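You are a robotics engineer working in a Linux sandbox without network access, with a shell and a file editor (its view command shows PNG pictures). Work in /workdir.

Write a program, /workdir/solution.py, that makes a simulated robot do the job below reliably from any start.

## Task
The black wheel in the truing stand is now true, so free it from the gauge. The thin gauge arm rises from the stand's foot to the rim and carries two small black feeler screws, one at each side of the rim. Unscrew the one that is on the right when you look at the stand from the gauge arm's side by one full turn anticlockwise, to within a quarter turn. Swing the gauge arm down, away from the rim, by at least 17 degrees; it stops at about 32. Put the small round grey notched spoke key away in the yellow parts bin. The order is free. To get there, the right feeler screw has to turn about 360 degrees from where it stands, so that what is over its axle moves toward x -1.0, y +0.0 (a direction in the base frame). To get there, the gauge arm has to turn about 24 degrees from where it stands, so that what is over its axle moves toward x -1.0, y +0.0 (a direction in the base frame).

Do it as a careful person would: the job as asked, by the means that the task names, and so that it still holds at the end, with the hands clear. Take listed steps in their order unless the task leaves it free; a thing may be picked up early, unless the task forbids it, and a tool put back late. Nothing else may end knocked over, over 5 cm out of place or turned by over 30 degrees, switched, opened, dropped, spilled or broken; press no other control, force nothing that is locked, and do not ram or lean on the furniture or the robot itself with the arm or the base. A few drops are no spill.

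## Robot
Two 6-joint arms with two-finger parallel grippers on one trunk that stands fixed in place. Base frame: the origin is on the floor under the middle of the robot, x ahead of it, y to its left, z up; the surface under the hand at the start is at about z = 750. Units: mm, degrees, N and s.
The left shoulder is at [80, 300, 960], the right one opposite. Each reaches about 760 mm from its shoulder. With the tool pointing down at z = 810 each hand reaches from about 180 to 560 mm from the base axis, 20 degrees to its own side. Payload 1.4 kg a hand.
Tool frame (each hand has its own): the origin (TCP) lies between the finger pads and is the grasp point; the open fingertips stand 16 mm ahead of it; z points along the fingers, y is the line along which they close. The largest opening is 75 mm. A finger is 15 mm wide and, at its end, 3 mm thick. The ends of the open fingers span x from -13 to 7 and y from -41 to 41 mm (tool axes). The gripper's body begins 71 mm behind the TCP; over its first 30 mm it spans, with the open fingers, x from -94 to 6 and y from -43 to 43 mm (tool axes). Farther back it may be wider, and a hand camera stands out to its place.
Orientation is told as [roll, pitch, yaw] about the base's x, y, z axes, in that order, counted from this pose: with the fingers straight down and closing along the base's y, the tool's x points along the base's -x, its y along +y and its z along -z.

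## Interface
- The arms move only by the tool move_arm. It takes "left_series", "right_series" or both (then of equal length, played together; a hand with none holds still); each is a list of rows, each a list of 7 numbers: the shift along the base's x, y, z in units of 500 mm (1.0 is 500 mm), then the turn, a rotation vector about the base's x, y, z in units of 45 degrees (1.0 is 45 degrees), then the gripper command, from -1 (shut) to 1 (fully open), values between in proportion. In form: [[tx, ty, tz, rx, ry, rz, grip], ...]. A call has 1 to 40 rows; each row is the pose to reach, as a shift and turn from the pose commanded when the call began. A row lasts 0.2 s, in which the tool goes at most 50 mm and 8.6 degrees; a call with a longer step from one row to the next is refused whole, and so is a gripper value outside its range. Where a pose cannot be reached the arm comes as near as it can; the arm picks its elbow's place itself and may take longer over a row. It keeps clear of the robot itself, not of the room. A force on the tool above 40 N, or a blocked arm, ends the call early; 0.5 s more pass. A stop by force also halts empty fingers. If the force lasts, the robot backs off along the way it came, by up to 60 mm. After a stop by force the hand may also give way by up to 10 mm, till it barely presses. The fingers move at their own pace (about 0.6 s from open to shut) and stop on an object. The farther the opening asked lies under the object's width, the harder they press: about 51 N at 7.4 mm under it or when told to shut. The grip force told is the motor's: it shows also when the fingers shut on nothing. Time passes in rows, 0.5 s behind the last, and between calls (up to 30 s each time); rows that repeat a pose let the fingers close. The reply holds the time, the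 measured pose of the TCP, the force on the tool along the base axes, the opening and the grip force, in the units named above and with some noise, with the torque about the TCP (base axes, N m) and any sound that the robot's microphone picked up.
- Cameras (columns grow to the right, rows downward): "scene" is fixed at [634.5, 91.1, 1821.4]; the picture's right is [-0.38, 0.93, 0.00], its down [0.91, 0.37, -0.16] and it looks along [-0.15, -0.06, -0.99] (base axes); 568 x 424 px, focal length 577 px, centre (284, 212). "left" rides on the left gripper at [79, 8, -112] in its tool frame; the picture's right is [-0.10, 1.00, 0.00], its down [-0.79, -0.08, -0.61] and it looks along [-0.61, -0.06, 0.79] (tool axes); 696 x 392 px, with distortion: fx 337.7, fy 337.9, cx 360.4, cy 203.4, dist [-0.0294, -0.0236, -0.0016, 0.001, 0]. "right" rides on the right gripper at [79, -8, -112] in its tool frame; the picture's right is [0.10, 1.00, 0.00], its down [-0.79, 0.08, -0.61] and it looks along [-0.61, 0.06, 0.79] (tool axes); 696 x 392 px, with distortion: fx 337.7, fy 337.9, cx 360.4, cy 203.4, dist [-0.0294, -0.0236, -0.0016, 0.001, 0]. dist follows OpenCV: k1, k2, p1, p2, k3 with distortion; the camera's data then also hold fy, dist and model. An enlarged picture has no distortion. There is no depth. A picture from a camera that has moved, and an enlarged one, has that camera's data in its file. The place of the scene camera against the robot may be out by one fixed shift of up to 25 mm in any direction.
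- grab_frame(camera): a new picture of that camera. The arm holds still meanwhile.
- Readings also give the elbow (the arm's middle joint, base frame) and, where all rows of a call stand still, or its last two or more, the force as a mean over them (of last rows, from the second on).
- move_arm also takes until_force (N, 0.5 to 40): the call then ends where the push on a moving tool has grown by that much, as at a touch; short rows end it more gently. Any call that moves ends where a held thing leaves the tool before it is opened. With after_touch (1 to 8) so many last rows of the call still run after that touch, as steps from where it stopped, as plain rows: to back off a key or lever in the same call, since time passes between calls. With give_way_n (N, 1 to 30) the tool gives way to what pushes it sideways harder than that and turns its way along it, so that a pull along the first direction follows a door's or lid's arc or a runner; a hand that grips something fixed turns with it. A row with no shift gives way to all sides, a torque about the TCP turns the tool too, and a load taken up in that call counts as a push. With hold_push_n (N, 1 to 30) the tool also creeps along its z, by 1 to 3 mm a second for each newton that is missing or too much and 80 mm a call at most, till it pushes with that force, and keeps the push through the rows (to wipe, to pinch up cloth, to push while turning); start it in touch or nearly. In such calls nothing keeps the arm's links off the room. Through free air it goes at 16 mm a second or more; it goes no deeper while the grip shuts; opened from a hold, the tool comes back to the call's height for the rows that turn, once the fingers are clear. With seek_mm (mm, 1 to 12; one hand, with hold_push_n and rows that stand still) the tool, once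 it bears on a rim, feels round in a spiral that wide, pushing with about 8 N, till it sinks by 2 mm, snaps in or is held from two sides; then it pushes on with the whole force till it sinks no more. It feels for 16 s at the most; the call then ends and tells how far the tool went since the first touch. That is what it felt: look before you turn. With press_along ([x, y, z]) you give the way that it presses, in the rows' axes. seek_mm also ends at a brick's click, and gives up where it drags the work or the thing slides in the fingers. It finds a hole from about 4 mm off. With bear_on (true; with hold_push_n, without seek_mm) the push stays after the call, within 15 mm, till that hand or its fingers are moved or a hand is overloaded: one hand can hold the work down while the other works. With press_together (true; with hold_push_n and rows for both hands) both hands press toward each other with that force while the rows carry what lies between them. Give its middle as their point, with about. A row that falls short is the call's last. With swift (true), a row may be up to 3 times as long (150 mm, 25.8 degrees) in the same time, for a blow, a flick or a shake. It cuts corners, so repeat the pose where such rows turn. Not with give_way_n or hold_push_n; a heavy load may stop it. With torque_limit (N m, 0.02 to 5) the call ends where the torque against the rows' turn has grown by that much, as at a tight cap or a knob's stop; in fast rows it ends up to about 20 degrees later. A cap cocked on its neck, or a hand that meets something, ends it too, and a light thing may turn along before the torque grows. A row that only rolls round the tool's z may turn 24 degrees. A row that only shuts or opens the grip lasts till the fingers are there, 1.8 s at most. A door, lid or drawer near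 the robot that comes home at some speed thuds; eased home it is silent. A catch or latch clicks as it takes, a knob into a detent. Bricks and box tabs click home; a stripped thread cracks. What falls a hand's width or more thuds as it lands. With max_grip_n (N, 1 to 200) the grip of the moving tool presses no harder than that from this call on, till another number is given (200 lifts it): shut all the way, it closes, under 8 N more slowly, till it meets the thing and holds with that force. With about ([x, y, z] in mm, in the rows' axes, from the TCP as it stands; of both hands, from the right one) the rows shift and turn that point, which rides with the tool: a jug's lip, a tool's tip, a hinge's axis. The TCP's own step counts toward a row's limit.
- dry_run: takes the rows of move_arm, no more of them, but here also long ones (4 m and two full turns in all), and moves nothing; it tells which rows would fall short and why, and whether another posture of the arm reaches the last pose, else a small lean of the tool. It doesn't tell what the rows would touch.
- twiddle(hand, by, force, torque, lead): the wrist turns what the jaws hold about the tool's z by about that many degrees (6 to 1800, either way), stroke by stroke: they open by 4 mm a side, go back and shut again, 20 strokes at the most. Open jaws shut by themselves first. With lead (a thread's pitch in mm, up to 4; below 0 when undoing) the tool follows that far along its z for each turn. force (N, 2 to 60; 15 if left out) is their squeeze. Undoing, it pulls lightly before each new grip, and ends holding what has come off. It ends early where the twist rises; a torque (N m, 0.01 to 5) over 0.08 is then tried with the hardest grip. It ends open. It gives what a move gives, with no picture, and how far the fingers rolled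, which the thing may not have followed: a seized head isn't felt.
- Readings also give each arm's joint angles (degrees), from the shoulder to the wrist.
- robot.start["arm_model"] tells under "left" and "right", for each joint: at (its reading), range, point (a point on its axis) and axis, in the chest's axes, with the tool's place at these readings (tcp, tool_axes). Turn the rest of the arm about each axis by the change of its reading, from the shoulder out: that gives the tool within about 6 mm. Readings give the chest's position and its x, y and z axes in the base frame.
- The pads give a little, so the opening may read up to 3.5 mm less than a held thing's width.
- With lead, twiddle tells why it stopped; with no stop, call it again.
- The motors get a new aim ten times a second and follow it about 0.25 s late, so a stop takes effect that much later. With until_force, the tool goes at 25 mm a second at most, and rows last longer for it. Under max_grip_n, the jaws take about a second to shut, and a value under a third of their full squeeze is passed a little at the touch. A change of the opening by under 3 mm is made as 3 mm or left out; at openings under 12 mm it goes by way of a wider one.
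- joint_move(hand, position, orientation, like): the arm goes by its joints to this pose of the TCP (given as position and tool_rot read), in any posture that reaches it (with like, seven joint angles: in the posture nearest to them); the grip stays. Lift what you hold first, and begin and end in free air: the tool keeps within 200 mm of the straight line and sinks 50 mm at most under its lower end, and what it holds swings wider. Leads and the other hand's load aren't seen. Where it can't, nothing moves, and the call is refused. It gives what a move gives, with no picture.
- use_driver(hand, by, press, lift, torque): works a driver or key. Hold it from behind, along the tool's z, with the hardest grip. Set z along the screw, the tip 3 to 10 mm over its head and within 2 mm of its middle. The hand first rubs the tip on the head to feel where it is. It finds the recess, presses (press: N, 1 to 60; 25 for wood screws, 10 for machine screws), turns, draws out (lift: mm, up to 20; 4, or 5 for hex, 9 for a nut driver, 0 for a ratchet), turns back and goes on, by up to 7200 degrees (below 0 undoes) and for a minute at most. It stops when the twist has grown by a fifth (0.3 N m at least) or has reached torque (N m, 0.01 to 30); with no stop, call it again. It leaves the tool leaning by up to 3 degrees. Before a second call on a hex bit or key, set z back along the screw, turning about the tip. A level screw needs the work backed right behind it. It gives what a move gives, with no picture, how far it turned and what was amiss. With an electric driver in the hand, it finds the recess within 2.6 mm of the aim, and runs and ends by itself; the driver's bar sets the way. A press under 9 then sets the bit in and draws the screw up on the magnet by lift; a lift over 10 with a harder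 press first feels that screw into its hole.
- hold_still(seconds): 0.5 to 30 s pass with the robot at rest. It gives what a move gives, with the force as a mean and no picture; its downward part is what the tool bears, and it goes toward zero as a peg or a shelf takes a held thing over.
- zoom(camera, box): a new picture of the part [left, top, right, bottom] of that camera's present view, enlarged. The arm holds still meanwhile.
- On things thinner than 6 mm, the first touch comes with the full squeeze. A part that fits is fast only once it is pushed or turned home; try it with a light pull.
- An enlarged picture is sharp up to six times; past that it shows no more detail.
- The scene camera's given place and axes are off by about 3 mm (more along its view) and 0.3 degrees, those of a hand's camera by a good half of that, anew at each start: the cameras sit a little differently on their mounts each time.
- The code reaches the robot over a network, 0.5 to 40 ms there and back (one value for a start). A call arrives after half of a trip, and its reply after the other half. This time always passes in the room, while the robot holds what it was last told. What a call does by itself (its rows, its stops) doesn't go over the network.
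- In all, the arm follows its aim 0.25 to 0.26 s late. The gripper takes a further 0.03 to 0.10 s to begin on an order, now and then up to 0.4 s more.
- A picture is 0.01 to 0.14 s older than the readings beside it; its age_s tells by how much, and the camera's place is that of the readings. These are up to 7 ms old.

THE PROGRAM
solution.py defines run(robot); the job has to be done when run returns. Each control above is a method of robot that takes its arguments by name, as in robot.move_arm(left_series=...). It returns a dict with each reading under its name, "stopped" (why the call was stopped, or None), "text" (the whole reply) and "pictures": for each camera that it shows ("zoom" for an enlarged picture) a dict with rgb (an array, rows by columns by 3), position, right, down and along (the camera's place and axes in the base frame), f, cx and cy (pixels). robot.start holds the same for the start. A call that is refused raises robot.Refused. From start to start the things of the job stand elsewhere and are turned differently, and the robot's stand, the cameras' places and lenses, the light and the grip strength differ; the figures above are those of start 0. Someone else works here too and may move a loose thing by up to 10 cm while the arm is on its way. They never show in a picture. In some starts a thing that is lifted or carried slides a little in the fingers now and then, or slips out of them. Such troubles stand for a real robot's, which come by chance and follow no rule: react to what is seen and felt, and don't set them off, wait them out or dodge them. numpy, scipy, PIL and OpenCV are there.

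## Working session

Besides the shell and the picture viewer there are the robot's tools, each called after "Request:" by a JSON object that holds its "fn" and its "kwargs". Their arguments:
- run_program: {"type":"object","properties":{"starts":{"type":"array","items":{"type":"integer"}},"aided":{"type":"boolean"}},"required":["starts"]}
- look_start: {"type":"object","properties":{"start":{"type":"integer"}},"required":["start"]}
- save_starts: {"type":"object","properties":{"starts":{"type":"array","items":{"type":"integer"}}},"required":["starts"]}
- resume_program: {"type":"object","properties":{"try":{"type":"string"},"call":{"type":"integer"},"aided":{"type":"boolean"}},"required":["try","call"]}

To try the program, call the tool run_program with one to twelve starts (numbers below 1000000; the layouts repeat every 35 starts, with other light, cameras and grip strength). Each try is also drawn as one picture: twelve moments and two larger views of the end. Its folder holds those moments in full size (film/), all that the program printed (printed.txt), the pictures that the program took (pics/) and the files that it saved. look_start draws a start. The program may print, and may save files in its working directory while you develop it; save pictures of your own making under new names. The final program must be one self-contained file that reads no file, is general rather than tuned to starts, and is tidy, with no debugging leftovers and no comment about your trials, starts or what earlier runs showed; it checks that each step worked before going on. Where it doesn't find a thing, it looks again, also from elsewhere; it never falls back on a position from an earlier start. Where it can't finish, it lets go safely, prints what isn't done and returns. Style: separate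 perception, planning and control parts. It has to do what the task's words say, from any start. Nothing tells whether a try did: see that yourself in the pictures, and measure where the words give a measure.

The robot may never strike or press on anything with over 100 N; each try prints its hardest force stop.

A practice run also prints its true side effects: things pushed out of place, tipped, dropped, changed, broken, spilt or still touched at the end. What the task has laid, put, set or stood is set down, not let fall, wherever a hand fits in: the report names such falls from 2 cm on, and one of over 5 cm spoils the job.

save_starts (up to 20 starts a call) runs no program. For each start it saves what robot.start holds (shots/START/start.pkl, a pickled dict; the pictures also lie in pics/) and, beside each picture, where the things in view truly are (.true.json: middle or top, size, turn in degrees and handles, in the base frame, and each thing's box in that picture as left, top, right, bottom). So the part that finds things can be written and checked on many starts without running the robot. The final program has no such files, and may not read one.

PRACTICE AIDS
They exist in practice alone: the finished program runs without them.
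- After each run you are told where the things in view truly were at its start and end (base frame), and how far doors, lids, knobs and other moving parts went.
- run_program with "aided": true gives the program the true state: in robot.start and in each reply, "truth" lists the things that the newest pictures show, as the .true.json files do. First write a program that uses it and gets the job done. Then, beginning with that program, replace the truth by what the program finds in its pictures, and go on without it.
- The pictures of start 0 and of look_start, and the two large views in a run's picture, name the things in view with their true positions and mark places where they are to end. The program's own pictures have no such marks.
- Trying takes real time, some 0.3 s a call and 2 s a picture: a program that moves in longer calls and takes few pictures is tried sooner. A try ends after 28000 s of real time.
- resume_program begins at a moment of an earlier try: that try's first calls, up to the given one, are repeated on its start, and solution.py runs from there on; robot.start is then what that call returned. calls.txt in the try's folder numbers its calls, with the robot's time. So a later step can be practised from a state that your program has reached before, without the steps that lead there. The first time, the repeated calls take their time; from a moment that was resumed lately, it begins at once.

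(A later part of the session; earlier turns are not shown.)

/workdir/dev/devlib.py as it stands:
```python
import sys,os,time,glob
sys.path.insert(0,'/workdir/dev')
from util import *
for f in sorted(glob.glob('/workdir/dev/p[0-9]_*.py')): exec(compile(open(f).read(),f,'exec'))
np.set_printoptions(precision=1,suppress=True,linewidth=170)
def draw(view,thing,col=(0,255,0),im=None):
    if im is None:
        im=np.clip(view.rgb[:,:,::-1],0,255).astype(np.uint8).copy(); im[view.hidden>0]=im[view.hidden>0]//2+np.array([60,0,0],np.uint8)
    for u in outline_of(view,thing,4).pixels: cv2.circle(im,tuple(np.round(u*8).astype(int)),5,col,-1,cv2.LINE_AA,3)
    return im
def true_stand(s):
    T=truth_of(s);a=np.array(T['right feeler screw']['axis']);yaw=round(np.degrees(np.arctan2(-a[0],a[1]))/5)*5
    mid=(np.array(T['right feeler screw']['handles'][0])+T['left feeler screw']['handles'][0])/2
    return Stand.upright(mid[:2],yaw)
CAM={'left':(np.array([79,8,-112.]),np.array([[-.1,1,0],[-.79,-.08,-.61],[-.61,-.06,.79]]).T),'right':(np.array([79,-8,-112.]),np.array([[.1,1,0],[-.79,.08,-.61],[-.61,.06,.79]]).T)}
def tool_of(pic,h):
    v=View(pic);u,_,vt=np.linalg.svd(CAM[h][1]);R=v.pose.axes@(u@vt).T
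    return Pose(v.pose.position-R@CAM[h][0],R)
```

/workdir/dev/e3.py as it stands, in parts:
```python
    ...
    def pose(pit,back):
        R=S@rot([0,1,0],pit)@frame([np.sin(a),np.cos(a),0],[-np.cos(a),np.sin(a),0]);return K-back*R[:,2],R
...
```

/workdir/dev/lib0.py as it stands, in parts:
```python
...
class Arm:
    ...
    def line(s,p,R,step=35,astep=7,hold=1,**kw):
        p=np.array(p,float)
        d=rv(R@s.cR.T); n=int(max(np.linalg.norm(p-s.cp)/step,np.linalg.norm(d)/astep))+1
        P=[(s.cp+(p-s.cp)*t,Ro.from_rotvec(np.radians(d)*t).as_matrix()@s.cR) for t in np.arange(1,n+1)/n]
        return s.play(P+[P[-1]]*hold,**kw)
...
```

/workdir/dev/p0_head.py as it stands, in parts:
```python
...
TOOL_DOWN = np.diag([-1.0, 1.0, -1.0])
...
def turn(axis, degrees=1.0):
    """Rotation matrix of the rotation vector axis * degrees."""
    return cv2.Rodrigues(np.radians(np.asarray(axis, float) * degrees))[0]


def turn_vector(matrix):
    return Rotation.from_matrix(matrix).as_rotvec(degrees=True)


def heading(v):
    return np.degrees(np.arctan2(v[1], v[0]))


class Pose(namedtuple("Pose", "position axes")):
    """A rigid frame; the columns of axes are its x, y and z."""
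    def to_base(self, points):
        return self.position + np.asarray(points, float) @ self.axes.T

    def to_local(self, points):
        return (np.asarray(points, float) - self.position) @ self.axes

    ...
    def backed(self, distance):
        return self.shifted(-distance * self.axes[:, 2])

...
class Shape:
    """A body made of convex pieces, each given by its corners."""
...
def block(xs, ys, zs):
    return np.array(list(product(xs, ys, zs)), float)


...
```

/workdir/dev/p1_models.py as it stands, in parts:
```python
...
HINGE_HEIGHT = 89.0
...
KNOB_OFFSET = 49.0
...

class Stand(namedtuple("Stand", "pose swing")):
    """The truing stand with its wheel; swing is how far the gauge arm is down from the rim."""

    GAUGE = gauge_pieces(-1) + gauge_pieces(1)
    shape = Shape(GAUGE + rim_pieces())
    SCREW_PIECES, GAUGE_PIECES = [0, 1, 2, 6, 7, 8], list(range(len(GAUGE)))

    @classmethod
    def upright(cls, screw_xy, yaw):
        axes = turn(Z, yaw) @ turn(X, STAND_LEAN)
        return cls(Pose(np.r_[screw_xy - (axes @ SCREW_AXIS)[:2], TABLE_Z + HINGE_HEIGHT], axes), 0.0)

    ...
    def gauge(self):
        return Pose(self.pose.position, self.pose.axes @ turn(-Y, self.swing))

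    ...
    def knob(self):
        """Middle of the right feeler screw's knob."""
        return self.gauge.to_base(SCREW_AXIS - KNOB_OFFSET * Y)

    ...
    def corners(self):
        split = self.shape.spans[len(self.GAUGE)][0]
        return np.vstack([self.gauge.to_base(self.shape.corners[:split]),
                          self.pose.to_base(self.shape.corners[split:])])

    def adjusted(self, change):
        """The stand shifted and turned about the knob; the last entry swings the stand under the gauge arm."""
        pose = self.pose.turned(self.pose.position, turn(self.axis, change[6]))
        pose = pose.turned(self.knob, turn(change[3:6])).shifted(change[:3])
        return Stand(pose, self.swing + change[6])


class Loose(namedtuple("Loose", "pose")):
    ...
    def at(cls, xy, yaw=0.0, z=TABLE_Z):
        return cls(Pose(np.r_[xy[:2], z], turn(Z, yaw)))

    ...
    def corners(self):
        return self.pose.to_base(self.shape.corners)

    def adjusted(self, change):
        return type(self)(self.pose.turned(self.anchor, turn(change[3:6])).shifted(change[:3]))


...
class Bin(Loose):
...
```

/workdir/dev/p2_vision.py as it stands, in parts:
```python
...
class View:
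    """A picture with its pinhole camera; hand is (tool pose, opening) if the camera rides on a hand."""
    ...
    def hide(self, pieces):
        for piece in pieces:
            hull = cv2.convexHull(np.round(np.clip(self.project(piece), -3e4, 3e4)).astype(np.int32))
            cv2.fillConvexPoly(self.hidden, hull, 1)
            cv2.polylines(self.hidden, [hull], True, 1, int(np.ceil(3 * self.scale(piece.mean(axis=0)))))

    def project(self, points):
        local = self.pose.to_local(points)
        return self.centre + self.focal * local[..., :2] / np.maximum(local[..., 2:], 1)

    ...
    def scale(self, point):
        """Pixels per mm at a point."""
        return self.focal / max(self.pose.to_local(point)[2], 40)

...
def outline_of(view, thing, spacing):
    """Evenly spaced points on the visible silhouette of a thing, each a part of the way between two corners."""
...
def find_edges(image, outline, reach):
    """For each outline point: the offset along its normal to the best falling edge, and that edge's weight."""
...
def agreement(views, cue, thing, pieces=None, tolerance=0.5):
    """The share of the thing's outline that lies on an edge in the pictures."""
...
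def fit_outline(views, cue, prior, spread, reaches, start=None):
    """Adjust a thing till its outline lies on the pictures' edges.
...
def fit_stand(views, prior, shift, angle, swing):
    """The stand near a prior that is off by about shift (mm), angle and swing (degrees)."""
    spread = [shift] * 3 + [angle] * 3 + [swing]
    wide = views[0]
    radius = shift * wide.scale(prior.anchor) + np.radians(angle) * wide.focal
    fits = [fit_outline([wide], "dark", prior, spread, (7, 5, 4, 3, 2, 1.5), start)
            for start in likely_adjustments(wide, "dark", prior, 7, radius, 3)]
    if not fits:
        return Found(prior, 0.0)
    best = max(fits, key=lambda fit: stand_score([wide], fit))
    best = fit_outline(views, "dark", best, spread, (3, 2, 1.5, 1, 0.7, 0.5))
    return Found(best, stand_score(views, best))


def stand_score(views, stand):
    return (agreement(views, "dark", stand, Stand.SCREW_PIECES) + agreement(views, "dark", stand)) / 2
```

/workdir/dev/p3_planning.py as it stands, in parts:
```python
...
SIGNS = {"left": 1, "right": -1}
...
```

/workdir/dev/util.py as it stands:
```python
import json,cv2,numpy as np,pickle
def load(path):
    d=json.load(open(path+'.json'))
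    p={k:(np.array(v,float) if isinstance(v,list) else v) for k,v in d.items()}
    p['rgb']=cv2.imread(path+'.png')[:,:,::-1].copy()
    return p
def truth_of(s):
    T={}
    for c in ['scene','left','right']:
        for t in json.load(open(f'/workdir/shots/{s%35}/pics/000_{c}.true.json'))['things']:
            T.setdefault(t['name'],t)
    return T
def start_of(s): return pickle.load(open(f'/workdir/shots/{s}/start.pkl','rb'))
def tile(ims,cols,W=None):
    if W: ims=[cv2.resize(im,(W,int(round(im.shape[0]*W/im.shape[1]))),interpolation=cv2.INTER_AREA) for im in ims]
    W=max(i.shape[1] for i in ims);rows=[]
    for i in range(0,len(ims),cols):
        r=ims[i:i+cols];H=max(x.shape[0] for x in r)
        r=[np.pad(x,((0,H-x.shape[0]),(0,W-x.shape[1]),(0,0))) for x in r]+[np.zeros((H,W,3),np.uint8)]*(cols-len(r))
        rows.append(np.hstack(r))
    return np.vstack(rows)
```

View /workdir/dev/t.png

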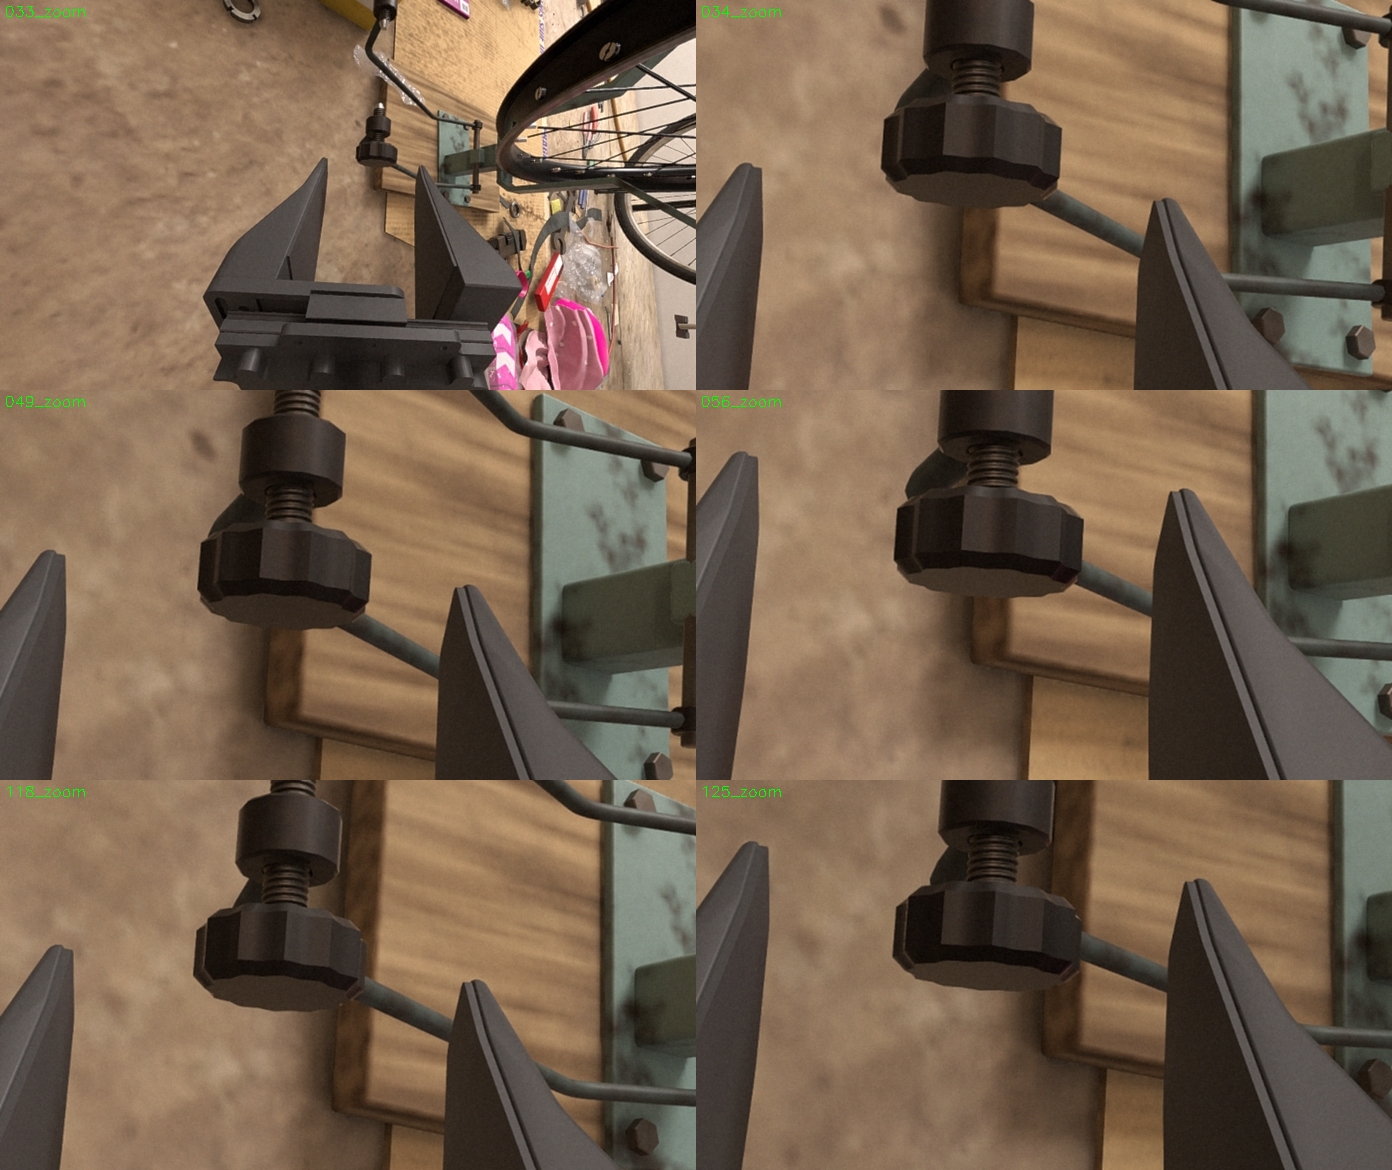

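```bash
cd /workdir/dev; python - <<'E'
s=open('p1_models.py').read()
s=s.replace('''class Stand(namedtuple("Stand", "pose swing")):
    """The truing stand with its wheel; swing is how far the gauge arm is down from the rim."""
''','''class Stand(namedtuple("Stand", "pose swing backed", defaults=(0.0, 0.0))):
    """The truing stand: its gauge arm is swing degrees down from the rim, its right screw backed out by so many mm."""
''')
s=s.replace("TABLE_Z + HINGE_HEIGHT], axes), 0.0)","TABLE_Z + HINGE_HEIGHT], axes))")
s=s.replace("SCREW_AXIS - KNOB_OFFSET * Y)","SCREW_AXIS - (KNOB_OFFSET + self.backed) * Y)")
s=s.replace('''        return np.vstack([self.gauge.to_base(self.shape.corners[:split]),
                          self.pose.to_base(self.shape.corners[split:])])
''','''        gauge = self.shape.corners[:split].copy()
        gauge[:self.shape.spans[0][1], 1] -= self.backed
        return np.vstack([self.gauge.to_base(gauge), self.pose.to_base(self.shape.corners[split:])])
''')
s=s.replace('''the last entry swings the stand under the gauge arm."""''','''the last two entries add to swing and backed."""''')
s=s.replace("return Stand(pose, self.swing + change[6])","return Stand(pose, self.swing + change[6], self.backed + change[7])")
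open('p1_models.py','w').write(s)
s=open('p2_vision.py').read()
s=s.replace("spread = [shift] * 3 + [angle] * 3 + [swing]","spread = [shift] * 3 + [angle] * 3 + [swing, 0.01]").replace('"dark", prior, 7, radius, 3)','"dark", prior, 8, radius, 3)')
s=s.replace('''    best = fit_outline(views, "dark", best, spread, (3, 2, 1.5, 1, 0.7, 0.5))''','''    best = fit_outline(views, "dark", best, spread[:7] + [0.3], (3, 2, 1.5, 1, 0.7, 0.5))''')
open('p2_vision.py','w').write(s)
E
cat > t_adv.py <<'E'
exec(open('/workdir/dev/devlib.py').read())
d=sys.argv[1]
fits=pickle.load(open(d+'/fits.pkl','rb'))
fs=sorted(f[:-4] for f in glob.glob(d+'/pics/*zoom.png'))
ps=[load(f) for f in fs];ps=[p for p in ps if p['rgb'].shape[1]==696]
ims=[]
for i,(sp,sw,tp,w) in enumerate(fits):
    vs=[View(p,(Pose(*tp),w)) for p in ps[2*i:2*i+2]];st=Stand(Pose(*sp),sw)
    a=fit_outline(vs,'dark',st,[3,3,3,1,1,1,1,1],(1.5,1,1,.7,.7,.5,.5))
    b=fit_outline(vs[1:],'dark',a,[.5,.5,.5,.1,.1,.1,.1,1],(1,.7,.7,.5,.5))
    print(i,'%.2f %.2f'%(a.backed,b.backed),'%.2f'%stand_score(vs,a))
    ims.append(draw(vs[1],a))
cv2.imwrite('/workdir/dev/t.png',tile([ims[i] for i in (2,5,13,15)],2,696))
E
python t_adv.py ../runs/008_start4
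```

```text
0 -0.09 -0.15 0.70
1 -0.09 -0.07 0.87
2 0.07 0.03 0.86
3 -0.09 -0.15 0.87
4 0.27 0.24 0.83
5 0.18 0.14 0.84
6 0.02 0.00 0.85
7 0.26 0.23 0.88
8 0.16 0.14 0.85
9 0.47 0.47 0.80
10 0.63 0.61 0.74
11 0.71 0.73 0.80
12 0.79 0.77 0.75
13 0.76 0.77 0.82
14 0.66 0.66 0.76
15 0.78 0.81 0.80
16 0.69 0.84 0.78
```

View /workdir/dev/t.png

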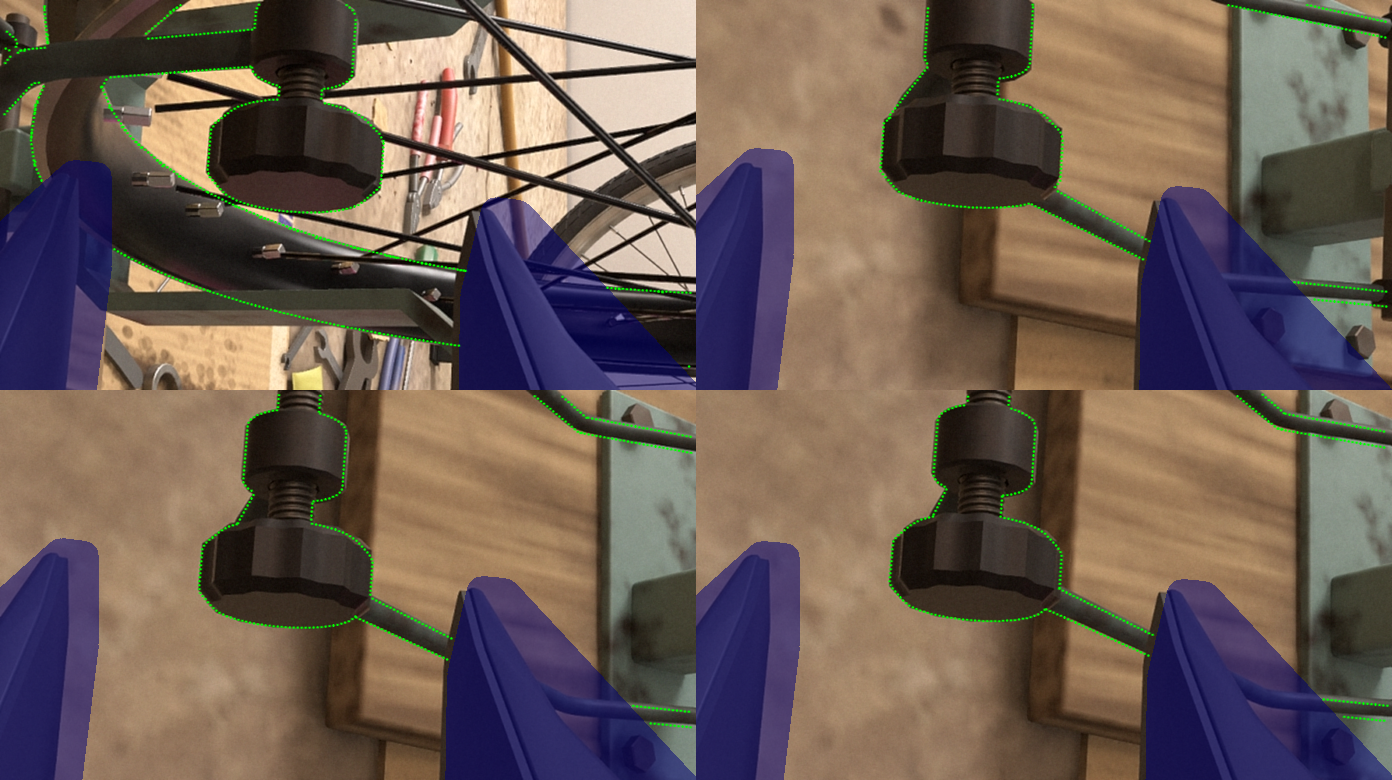

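```bash
cd /workdir/dev; cat > geo3.py <<'E'
exec(open('/workdir/dev/devlib.py').read())
def undist(p):
    K=np.array([[p['f'],0,p['cx']-.5],[0,p['fy'],p['cy']-.5],[0,0,1]]);K2=K.copy();K2[1,1]=p['f']
    q=dict(p);q['rgb']=cv2.undistort(np.asarray(p['rgb']),K,np.array(p['dist'],float),None,K2);return q
def toolpose(r,h): return Pose(np.array(r[h+'_position'],float),Rotation.from_euler('xyz',r[h+'_tool_rot'],degrees=True).as_matrix()@TOOL_DOWN)
G=dict(xa=-5,xb=6,t0=3,ta=3,xc=-26.6,xd=6,t1=8,i0=0,i1=0);keys=list(G);Z1=-10
def shape(g,w=75):
    g=dict(zip(keys,g))
    P=np.array([[g['xa'],g['i0'],16],[g['xa'],g['ta'],16],[g['xb'],g['i0'],16],[g['xb'],g['t0'],16],[g['xc'],g['i1'],Z1],[g['xc'],3,Z1],[g['xd'],g['i1'],Z1],[g['xd'],g['t1'],Z1]])+[0,w/2,0]
    return Shape([P,P*[1,-1,1]])
class Tips(Loose): pass
data=[]
for s in range(35):
    r=start_of(s)
    for h in SIGNS:
        v=View(undist(r['pictures'][h]));tp=toolpose(r,h)
        v.hide([tp.to_base(block((-60,7),(-70,70),(-60,-22)))]);v.hide([tp.to_base(block((5,7),(-70,70),(-60,-4)))])
        data.append((v,Tips(tp),s,h))
g=np.array(list(G.values()),float);g0=g.copy();ng=len(g);sg=np.array([2,.5,1,1,3,.5,3,.3,1])
fits=[d[1] for d in data]
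for it,reach in enumerate([5,5,4,3,2,2,1.5,1,1,1]):
    Tips.shape=shape(g);dS=[shape(g+.01*e) for e in np.eye(ng)]
    n=ng+3*len(data);A=np.zeros((n,n));b=np.zeros(n);A[:ng,:ng]=np.diag(sg**-2.);b[:ng]=-(g-g0)/sg**2
    for i,((v,t0,s,h),f) in enumerate(zip(data,fits)):
        idx=np.r_[:ng,ng+3*i:ng+3*i+3]
        A[idx[ng:],idx[ng:]]+=1.7**-2;b[idx[ng:]]-=(f.anchor-t0.anchor)/1.7**2
        N=np.array([f.pose.to_base(S.corners) for S in dS]+[f.adjusted(.01*e).corners() for e in np.eye(6)[:3]])
        o=outline_of(v,f,2);r=int(np.clip(reach*v.scale(f.anchor),2,30));off,w=find_edges(v.dark,o,r);w=w*.5/(1+(3*off/r)**2)
        J=((v.project(N[:,o.first]*(1-o.part)+N[:,o.second]*o.part)-o.pixels)*o.normals).sum(-1)/.01
        A[np.ix_(idx,idx)]+=(J*w)@J.T;b[idx]+=(J*w)@off
    dx=np.linalg.solve(A,b)
    if it>1: g+=dx[:ng]
    fits=[f.adjusted(np.r_[dx[ng+3*i:ng+3*i+3],0,0,0]) for i,f in enumerate(fits)]
Tips.shape=shape(g)
print({k:round(v,2) for k,v in zip(keys,g.tolist())})
D=np.array([t0.pose.to_local(f.anchor) for (v,t0,s,h),f in zip(data,fits)])
print(D[::2].mean(0),D[1::2].mean(0),D.std(0),np.abs(D).max(0),D[9]);print(np.round([agreement([d[0]],'dark',f) for d,f in zip(data,fits)],2).tolist())
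cv2.imwrite('t.png',tile([cv2.resize(draw(data[i][0],fits[i])[120:250,220:520],None,fx=2.3,fy=2.3) for i in (0,4,9,21)],2))
E
python geo3.py
```

```text
{'xa': -5.51, 'xb': 5.49, 't0': 2.92, 'ta': 3.0, 'xc': -26.62, 'xd': 6.13, 't1': 7.13, 'i0': 0.45, 'i1': -0.01}
[-0.  -0.2 -0.5] [-0.1 -0.4  0.3] [1.5 1.3 1.6] [3.5 4.2 4.1] [ 0.5 -3.4  3.3]
[0.9700000286102295, 1.0, 1.0, 0.8399999737739563, 0.8100000023841858, 1.0, 1.0, 1.0, 1.0, 1.0, 0.9599999785423279, 1.0, 1.0, 1.0, 0.8799999952316284, 1.0, 1.0, 1.0, 0.9700000286102295, 1.0, 0.800000011920929, 1.0, 0.9700000286102295, 1.0, 1.0, 1.0, 0.9700000286102295, 1.0, 0.9200000166893005, 0.8799999952316284, 0.9700000286102295, 1.0, 1.0, 1.0, 1.0, 0.8799999952316284, 0.9200000166893005, 0.9700000286102295, 0.7599999904632568, 1.0, 0.9700000286102295, 1.0, 0.8299999833106995, 1.0, 0.9700000286102295, 1.0, 1.0, 1.0, 1.0, 1.0, 1.0, 1.0, 0.8399999737739563, 0.9599999785423279, 0.8999999761581421, 1.0, 1.0, 1.0, 1.0, 1.0, 0.9100000262260437, 1.0, 0.9399999976158142, 0.9700000286102295, 0.75, 1.0, 0.9300000071525574, 1.0, 1.0, 1.0]
```

View /workdir/dev/t.png

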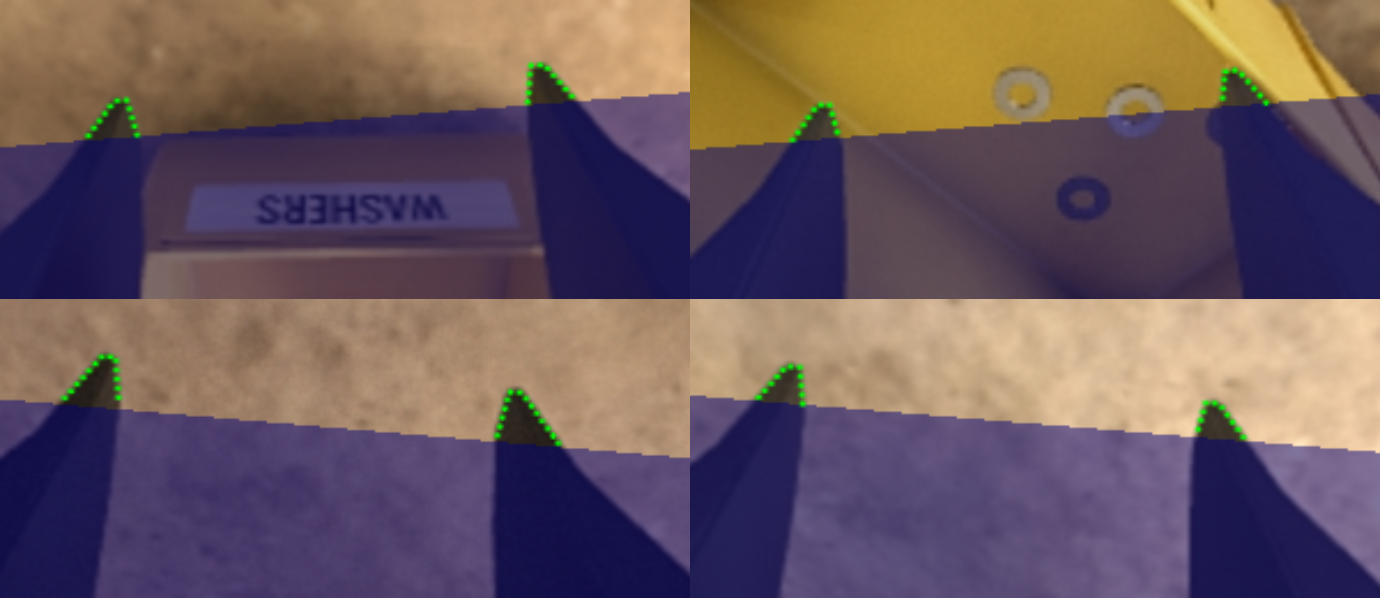

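```bash
cd /workdir/dev; cat > t_bin0.py <<'E'
exec(open('/workdir/dev/devlib.py').read())
ims=[]
for s in [2,4,7,20,22,31]:
    d=f'/workdir/runs/007_start{s}/pics/';fs=sorted(f[:-4] for f in glob.glob(d+'*.png') if '/000_' not in f)
    v=View(load(fs[4]));T=truth_of(s)['yellow parts bin'];b=Bin.at(T['centre'],T['yaw'])
    f=fit_outline([v],'yellow',b,[15,15,5,.3,.3,1],(25,20,12,8,5,3,2))
    print(s,f.anchor-b.anchor,agreement([v],'yellow',f),T)
    ims.append(draw(v,f,(255,0,0)))
cv2.imwrite('t.png',tile(ims,3))
E
python t_bin0.py
```

```text
2 [-9.9 -4.  -1. ] 0.759184 {'name': 'yellow parts bin', 'centre': [243.0, 595.0, 813.0], 'size': [150.0, 235.0, 125.0], 'yaw': -51.0, 'tilt': 1, 'foot_top_z': [750.0, 877.0], 'handles': [[155.0, 523.0, 816.0]], 'box': [201, 83, 274, 168]}
4 [-8.1 -6.1  4. ] 0.7693356 {'name': 'yellow parts bin', 'centre': [651.0, 309.0, 812.0], 'size': [150.0, 235.0, 125.0], 'yaw': -2.0, 'tilt': 0, 'foot_top_z': [750.0, 875.0], 'handles': [[648.0, 195.0, 815.0]], 'box': [73, 201, 218, 319]}
7 [ 9.3 -5.1  6.6] 0.5693215 {'name': 'yellow parts bin', 'centre': [556.0, 321.0, 812.0], 'size': [150.0, 235.0, 125.0], 'yaw': -83.0, 'tilt': 0, 'foot_top_z': [750.0, 875.0], 'handles': [[442.0, 308.0, 815.0]], 'box': [132, 261, 231, 370]}
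20 [ 7.   0.  -1.1] 0.6754066 {'name': 'yellow parts bin', 'centre': [570.0, 293.0, 812.0], 'size': [150.0, 235.0, 125.0], 'yaw': -82.0, 'tilt': 0, 'foot_top_z': [750.0, 875.0], 'handles': [[457.0, 278.0, 815.0]], 'box': [349, 156, 491, 280]}
22 [17.   9.2  3.9] 0.8723364 {'name': 'yellow parts bin', 'centre': [600.0, 346.0, 812.0], 'size': [150.0, 235.0, 125.0], 'yaw': 108.0, 'tilt': 0, 'foot_top_z': [750.0, 875.0], 'handles': [[709.0, 382.0, 815.0]], 'box': [347, 197, 453, 319]}
31 [-4.2 -5.8  6.2] 0.88461787 {'name': 'yellow parts bin', 'centre': [548.0, 273.0, 812.0], 'size': [150.0, 235.0, 125.0], 'yaw': 97.0, 'tilt': 0, 'foot_top_z': [750.0, 875.0], 'handles': [[662.0, 286.0, 815.0]], 'box': [344, 160, 468, 290]}
```

View /workdir/dev/t.png

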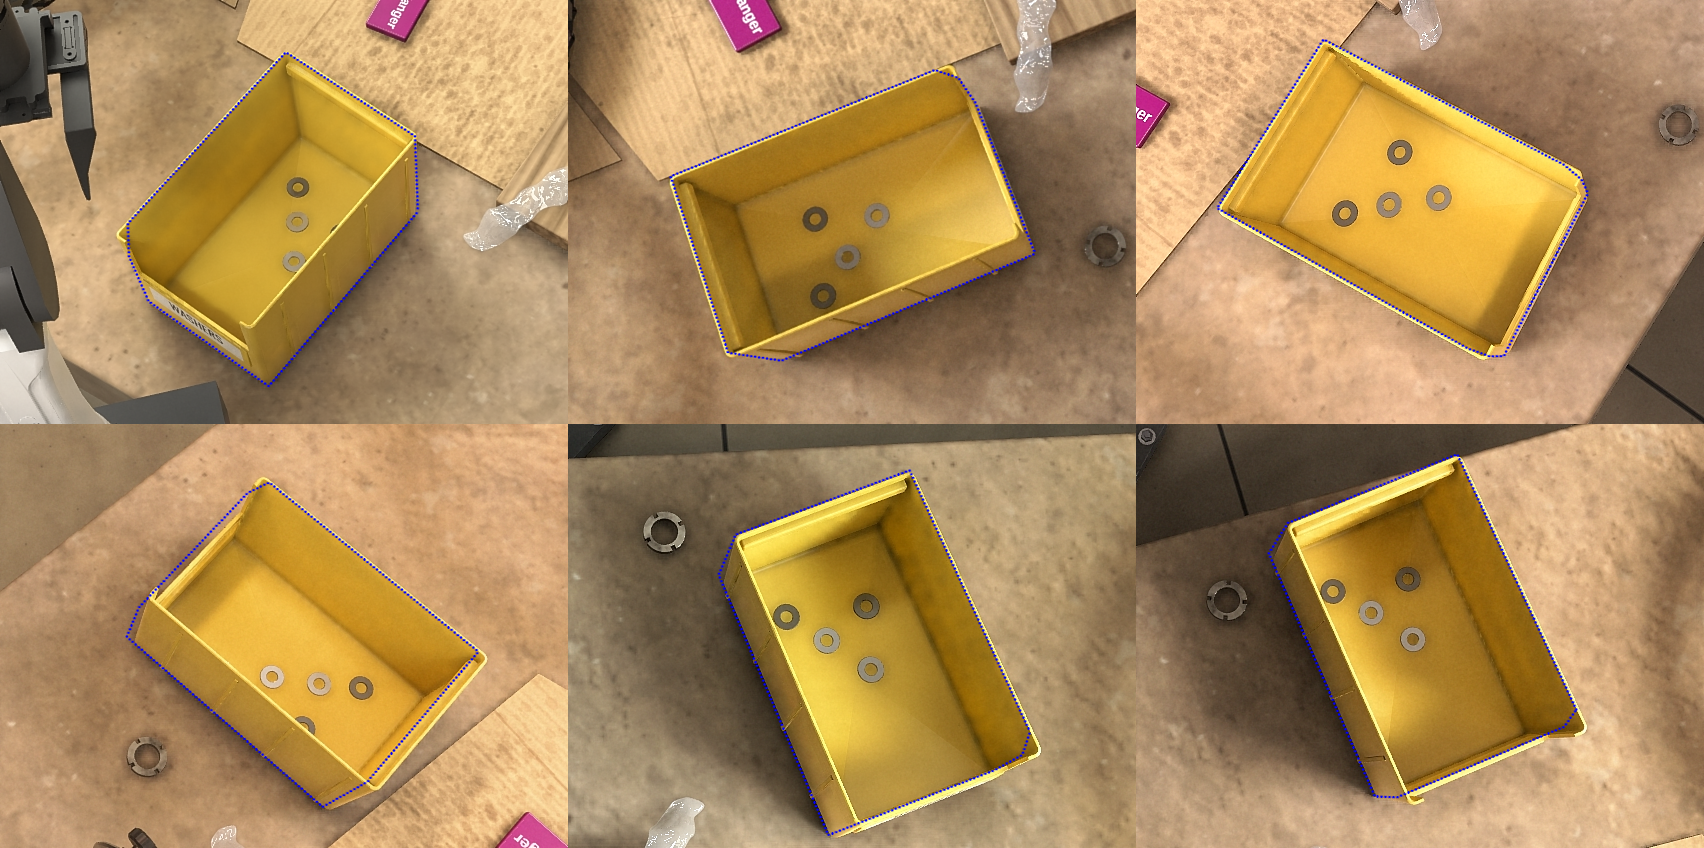

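```bash
cd /workdir/dev; cat >> devlib.py <<'E'
def undist(p):
    K=np.array([[p['f'],0,p['cx']-.5],[0,p['fy'],p['cy']-.5],[0,0,1]]);K2=K.copy();K2[1,1]=p['f']
    q=dict(p);q['rgb']=cv2.undistort(np.asarray(p['rgb']),K,np.array(p['dist'],float),None,K2);return q
def toolpose(r,h): return Pose(np.array(r[h+'_position'],float),Rotation.from_euler('xyz',r[h+'_tool_rot'],degrees=True).as_matrix()@TOOL_DOWN)
def true_bin(s): T=truth_of(s)['yellow parts bin'];return Bin.at(T['centre'],T['yaw'])
E
cat > geo4.py <<'E'
exec(open('/workdir/dev/devlib.py').read())
G=dict(hw=73,hw0=73,f=115,b=115,f0=115,b0=115,Hf=85,H=125);keys=list(G)
def shape(g):
    g=dict(zip(keys,g));hw,f,b,H,Hf=[g[k] for k in 'hw f b H Hf'.split()]
    return Shape([np.vstack([block((-g['hw0'],g['hw0']),(-g['f0'],g['b0']),[0]),block((-hw,hw),(-f,b),[Hf])]),block((-hw,3-hw),(-f,b),(Hf,H)),block((hw-3,hw),(-f,b),(Hf,H)),block((-hw,hw),(b-3,b),(Hf,H))])
data=[]
for s in [2,4,7,20,22,31]:
    d=f'/workdir/runs/007_start{s}/pics/';fs=sorted(f[:-4] for f in glob.glob(d+'*.png') if '/000_' not in f)
    data.append((View(load(fs[4])),true_bin(s),s))
for s in range(35):
    r=start_of(s);v=View(r['pictures']['scene'])
    for h in SIGNS: v.hide([toolpose(r,h).to_base(block((-110,110),(-80,80),(-260,16)))])
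    data.append((v,true_bin(s),s))
g=np.array(list(G.values()),float);g0=g.copy();ng=len(g);sg=np.array([5,5,5,5,5,5,15,1]);sp=np.array([10,10,4,.3,.3,.6])
Bin.shape=shape(g)
fits=[fit_outline([v],'yellow',b,sp,(25,20,12,8,5)) for v,b,s in data]
for it,reach in enumerate([8,8,6,6,5,4,3,2,2,2]):
    Bin.shape=shape(g);dS=[shape(g+.01*e) for e in np.eye(ng)]
    n=ng+6*len(data);A=np.zeros((n,n));b=np.zeros(n);A[:ng,:ng]=np.diag(sg**-2.);b[:ng]=-(g-g0)/sg**2
    for i,((v,t0,s),f) in enumerate(zip(data,fits)):
        idx=np.r_[:ng,ng+6*i:ng+6*i+6]
        A[idx[ng:],idx[ng:]]+=sp**-2.;b[idx[ng:]]-=np.r_[f.anchor-t0.anchor,turn_vector(f.pose.axes@t0.pose.axes.T)]/sp**2
        N=np.array([f.pose.to_base(S.corners) for S in dS]+[f.adjusted(.01*e).corners() for e in np.eye(6)])
        o=outline_of(v,f,3);r=int(np.clip(reach*v.scale(f.anchor),2,30));off,w=find_edges(v.yellow,o,r);w=w*.2/(1+(3*off/r)**2)
        J=((v.project(N[:,o.first]*(1-o.part)+N[:,o.second]*o.part)-o.pixels)*o.normals).sum(-1)/.01
        A[np.ix_(idx,idx)]+=(J*w)@J.T;b[idx]+=(J*w)@off
    dx=np.linalg.solve(A,b);g+=dx[:ng]
    fits=[f.adjusted(dx[ng+6*i:ng+6*i+6]) for i,f in enumerate(fits)]
Bin.shape=shape(g)
print({k:round(v,2) for k,v in zip(keys,g.tolist())})
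for (v,t0,s),f in list(zip(data,fits))[:20]:
    o=Bin(Pose(f.anchor,f.pose.axes@turn(Z,180)));o=fit_outline([v],'yellow',o,[10,10,10,.3,.3,2],(15,12,8,6,5,3,2))
    print(s,f.anchor-t0.anchor,'%.2f %.2f'%(agreement([v],'yellow',f),agreement([v],'yellow',o)))
cv2.imwrite('t.png',tile([np.hstack([draw(data[i][0],fits[i],(255,0,0)),cv2.cvtColor(np.clip(data[i][0].yellow*80,0,255).astype(np.uint8),cv2.COLOR_GRAY2BGR)]) for i in (0,2,3,5)],2,850))
E
python geo4.py
```

```text
{'hw': 74.51, 'hw0': 72.91, 'f': 114.61, 'b': 115.82, 'f0': 113.84, 'b0': 107.41, 'Hf': 78.82, 'H': 124.16}
2 [-9.  -1.  -6.2] 0.76 0.67
4 [-8.8 -7.   3.8] 0.94 0.70
7 [10.3 -5.7  1.7] 0.93 0.90
20 [ 7.4  1.8 -6.6] 0.66 0.74
22 [17.8  9.6  2.2] 0.84 0.77
31 [-3.2 -5.7  4.6] 0.86 0.72
0 [0.5 8.7 1.1] 0.87 0.93
1 [ 1.9 -4.5  1.6] 0.93 0.79
2 [-10.7  -2.   -0.3] 0.79 0.62
3 [ 4.9 13.2 -3.3] 0.79 0.83
4 [-9.8 -6.5  0.3] 0.91 0.71
5 [-10.2  -5.6  -1. ] 0.96 0.97
6 [-13.8  -9.4  -0.7] 0.89 0.91
7 [ 9.1 -6.   0.5] 0.95 0.83
8 [ 6.6 11.2 -1.5] 0.91 0.91
9 [-2.7 -9.6  1. ] 0.84 0.81
10 [13.1 -0.5  0.2] 0.91 0.94
11 [ 8.8  4.5 -1.1] 0.72 0.92
12 [ -0.5 -12.6   1.1] 0.93 0.90
13 [  2.4 -11.4  -0.1] 0.90 0.80
```

View /workdir/dev/t.png

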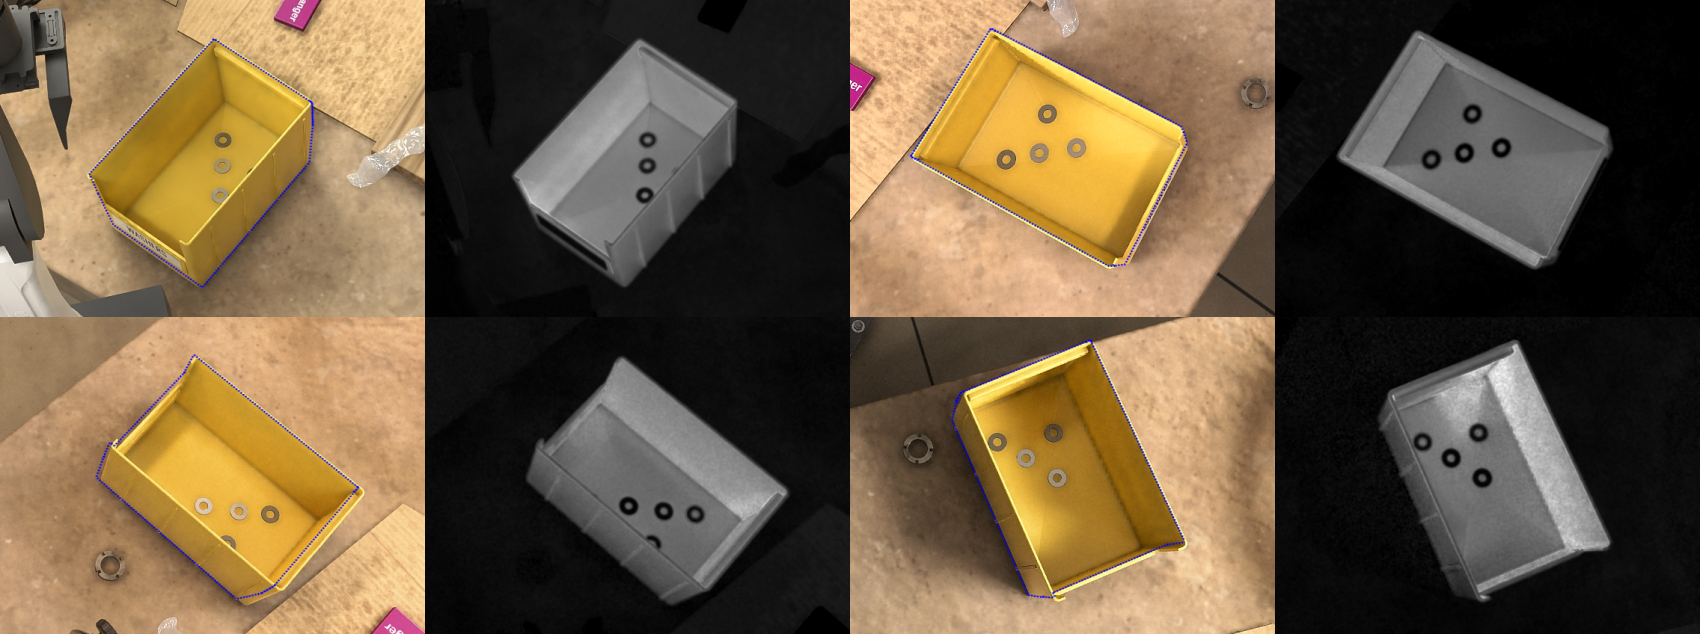

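```bash
cd /workdir/dev; cat > t_rect.py <<'E'
exec(open('/workdir/dev/devlib.py').read())
ims=[]
for s,z in ((4,768),(22,768),(2,768)):
    d=f'/workdir/runs/007_start{s}/pics/';fs=sorted(f[:-4] for f in glob.glob(d+'*.png') if '/000_' not in f)
    v=View(load(fs[0]));ts=true_stand(s);f=fit_stand([View(load(fs[1])),v],ts,20,.7,.05).thing
    R=turn(Z,heading(f.pose.axes[:,0]));xs=np.arange(250,-300,-1.);ys=np.arange(280,-280,-1.)
    g=np.stack(np.meshgrid(xs,ys,[0.],indexing='ij'),-1)[:,:,0]@R.T+np.r_[f.pose.position[:2],z+f.pose.position[2]-839]
    u=v.project(g).astype(np.float32);im=cv2.remap(v.rgb[:,:,::-1].astype(np.uint8),u[...,0],u[...,1],cv2.INTER_CUBIC)
    for k in range(-200,300,100):
        cv2.line(im,(280-k,0),(280-k,550),(0,255,0),1);cv2.line(im,(0,250-k),(560,250-k),(0,255,0),1)
        cv2.putText(im,str(k),(282-k,545),0,.4,(255,0,0));cv2.putText(im,str(k),(0,248-k),0,.4,(255,0,0))
    ims.append(im)
cv2.imwrite('t.png',tile(ims,3))
E
python t_rect.py
```

```text
(no output)
```

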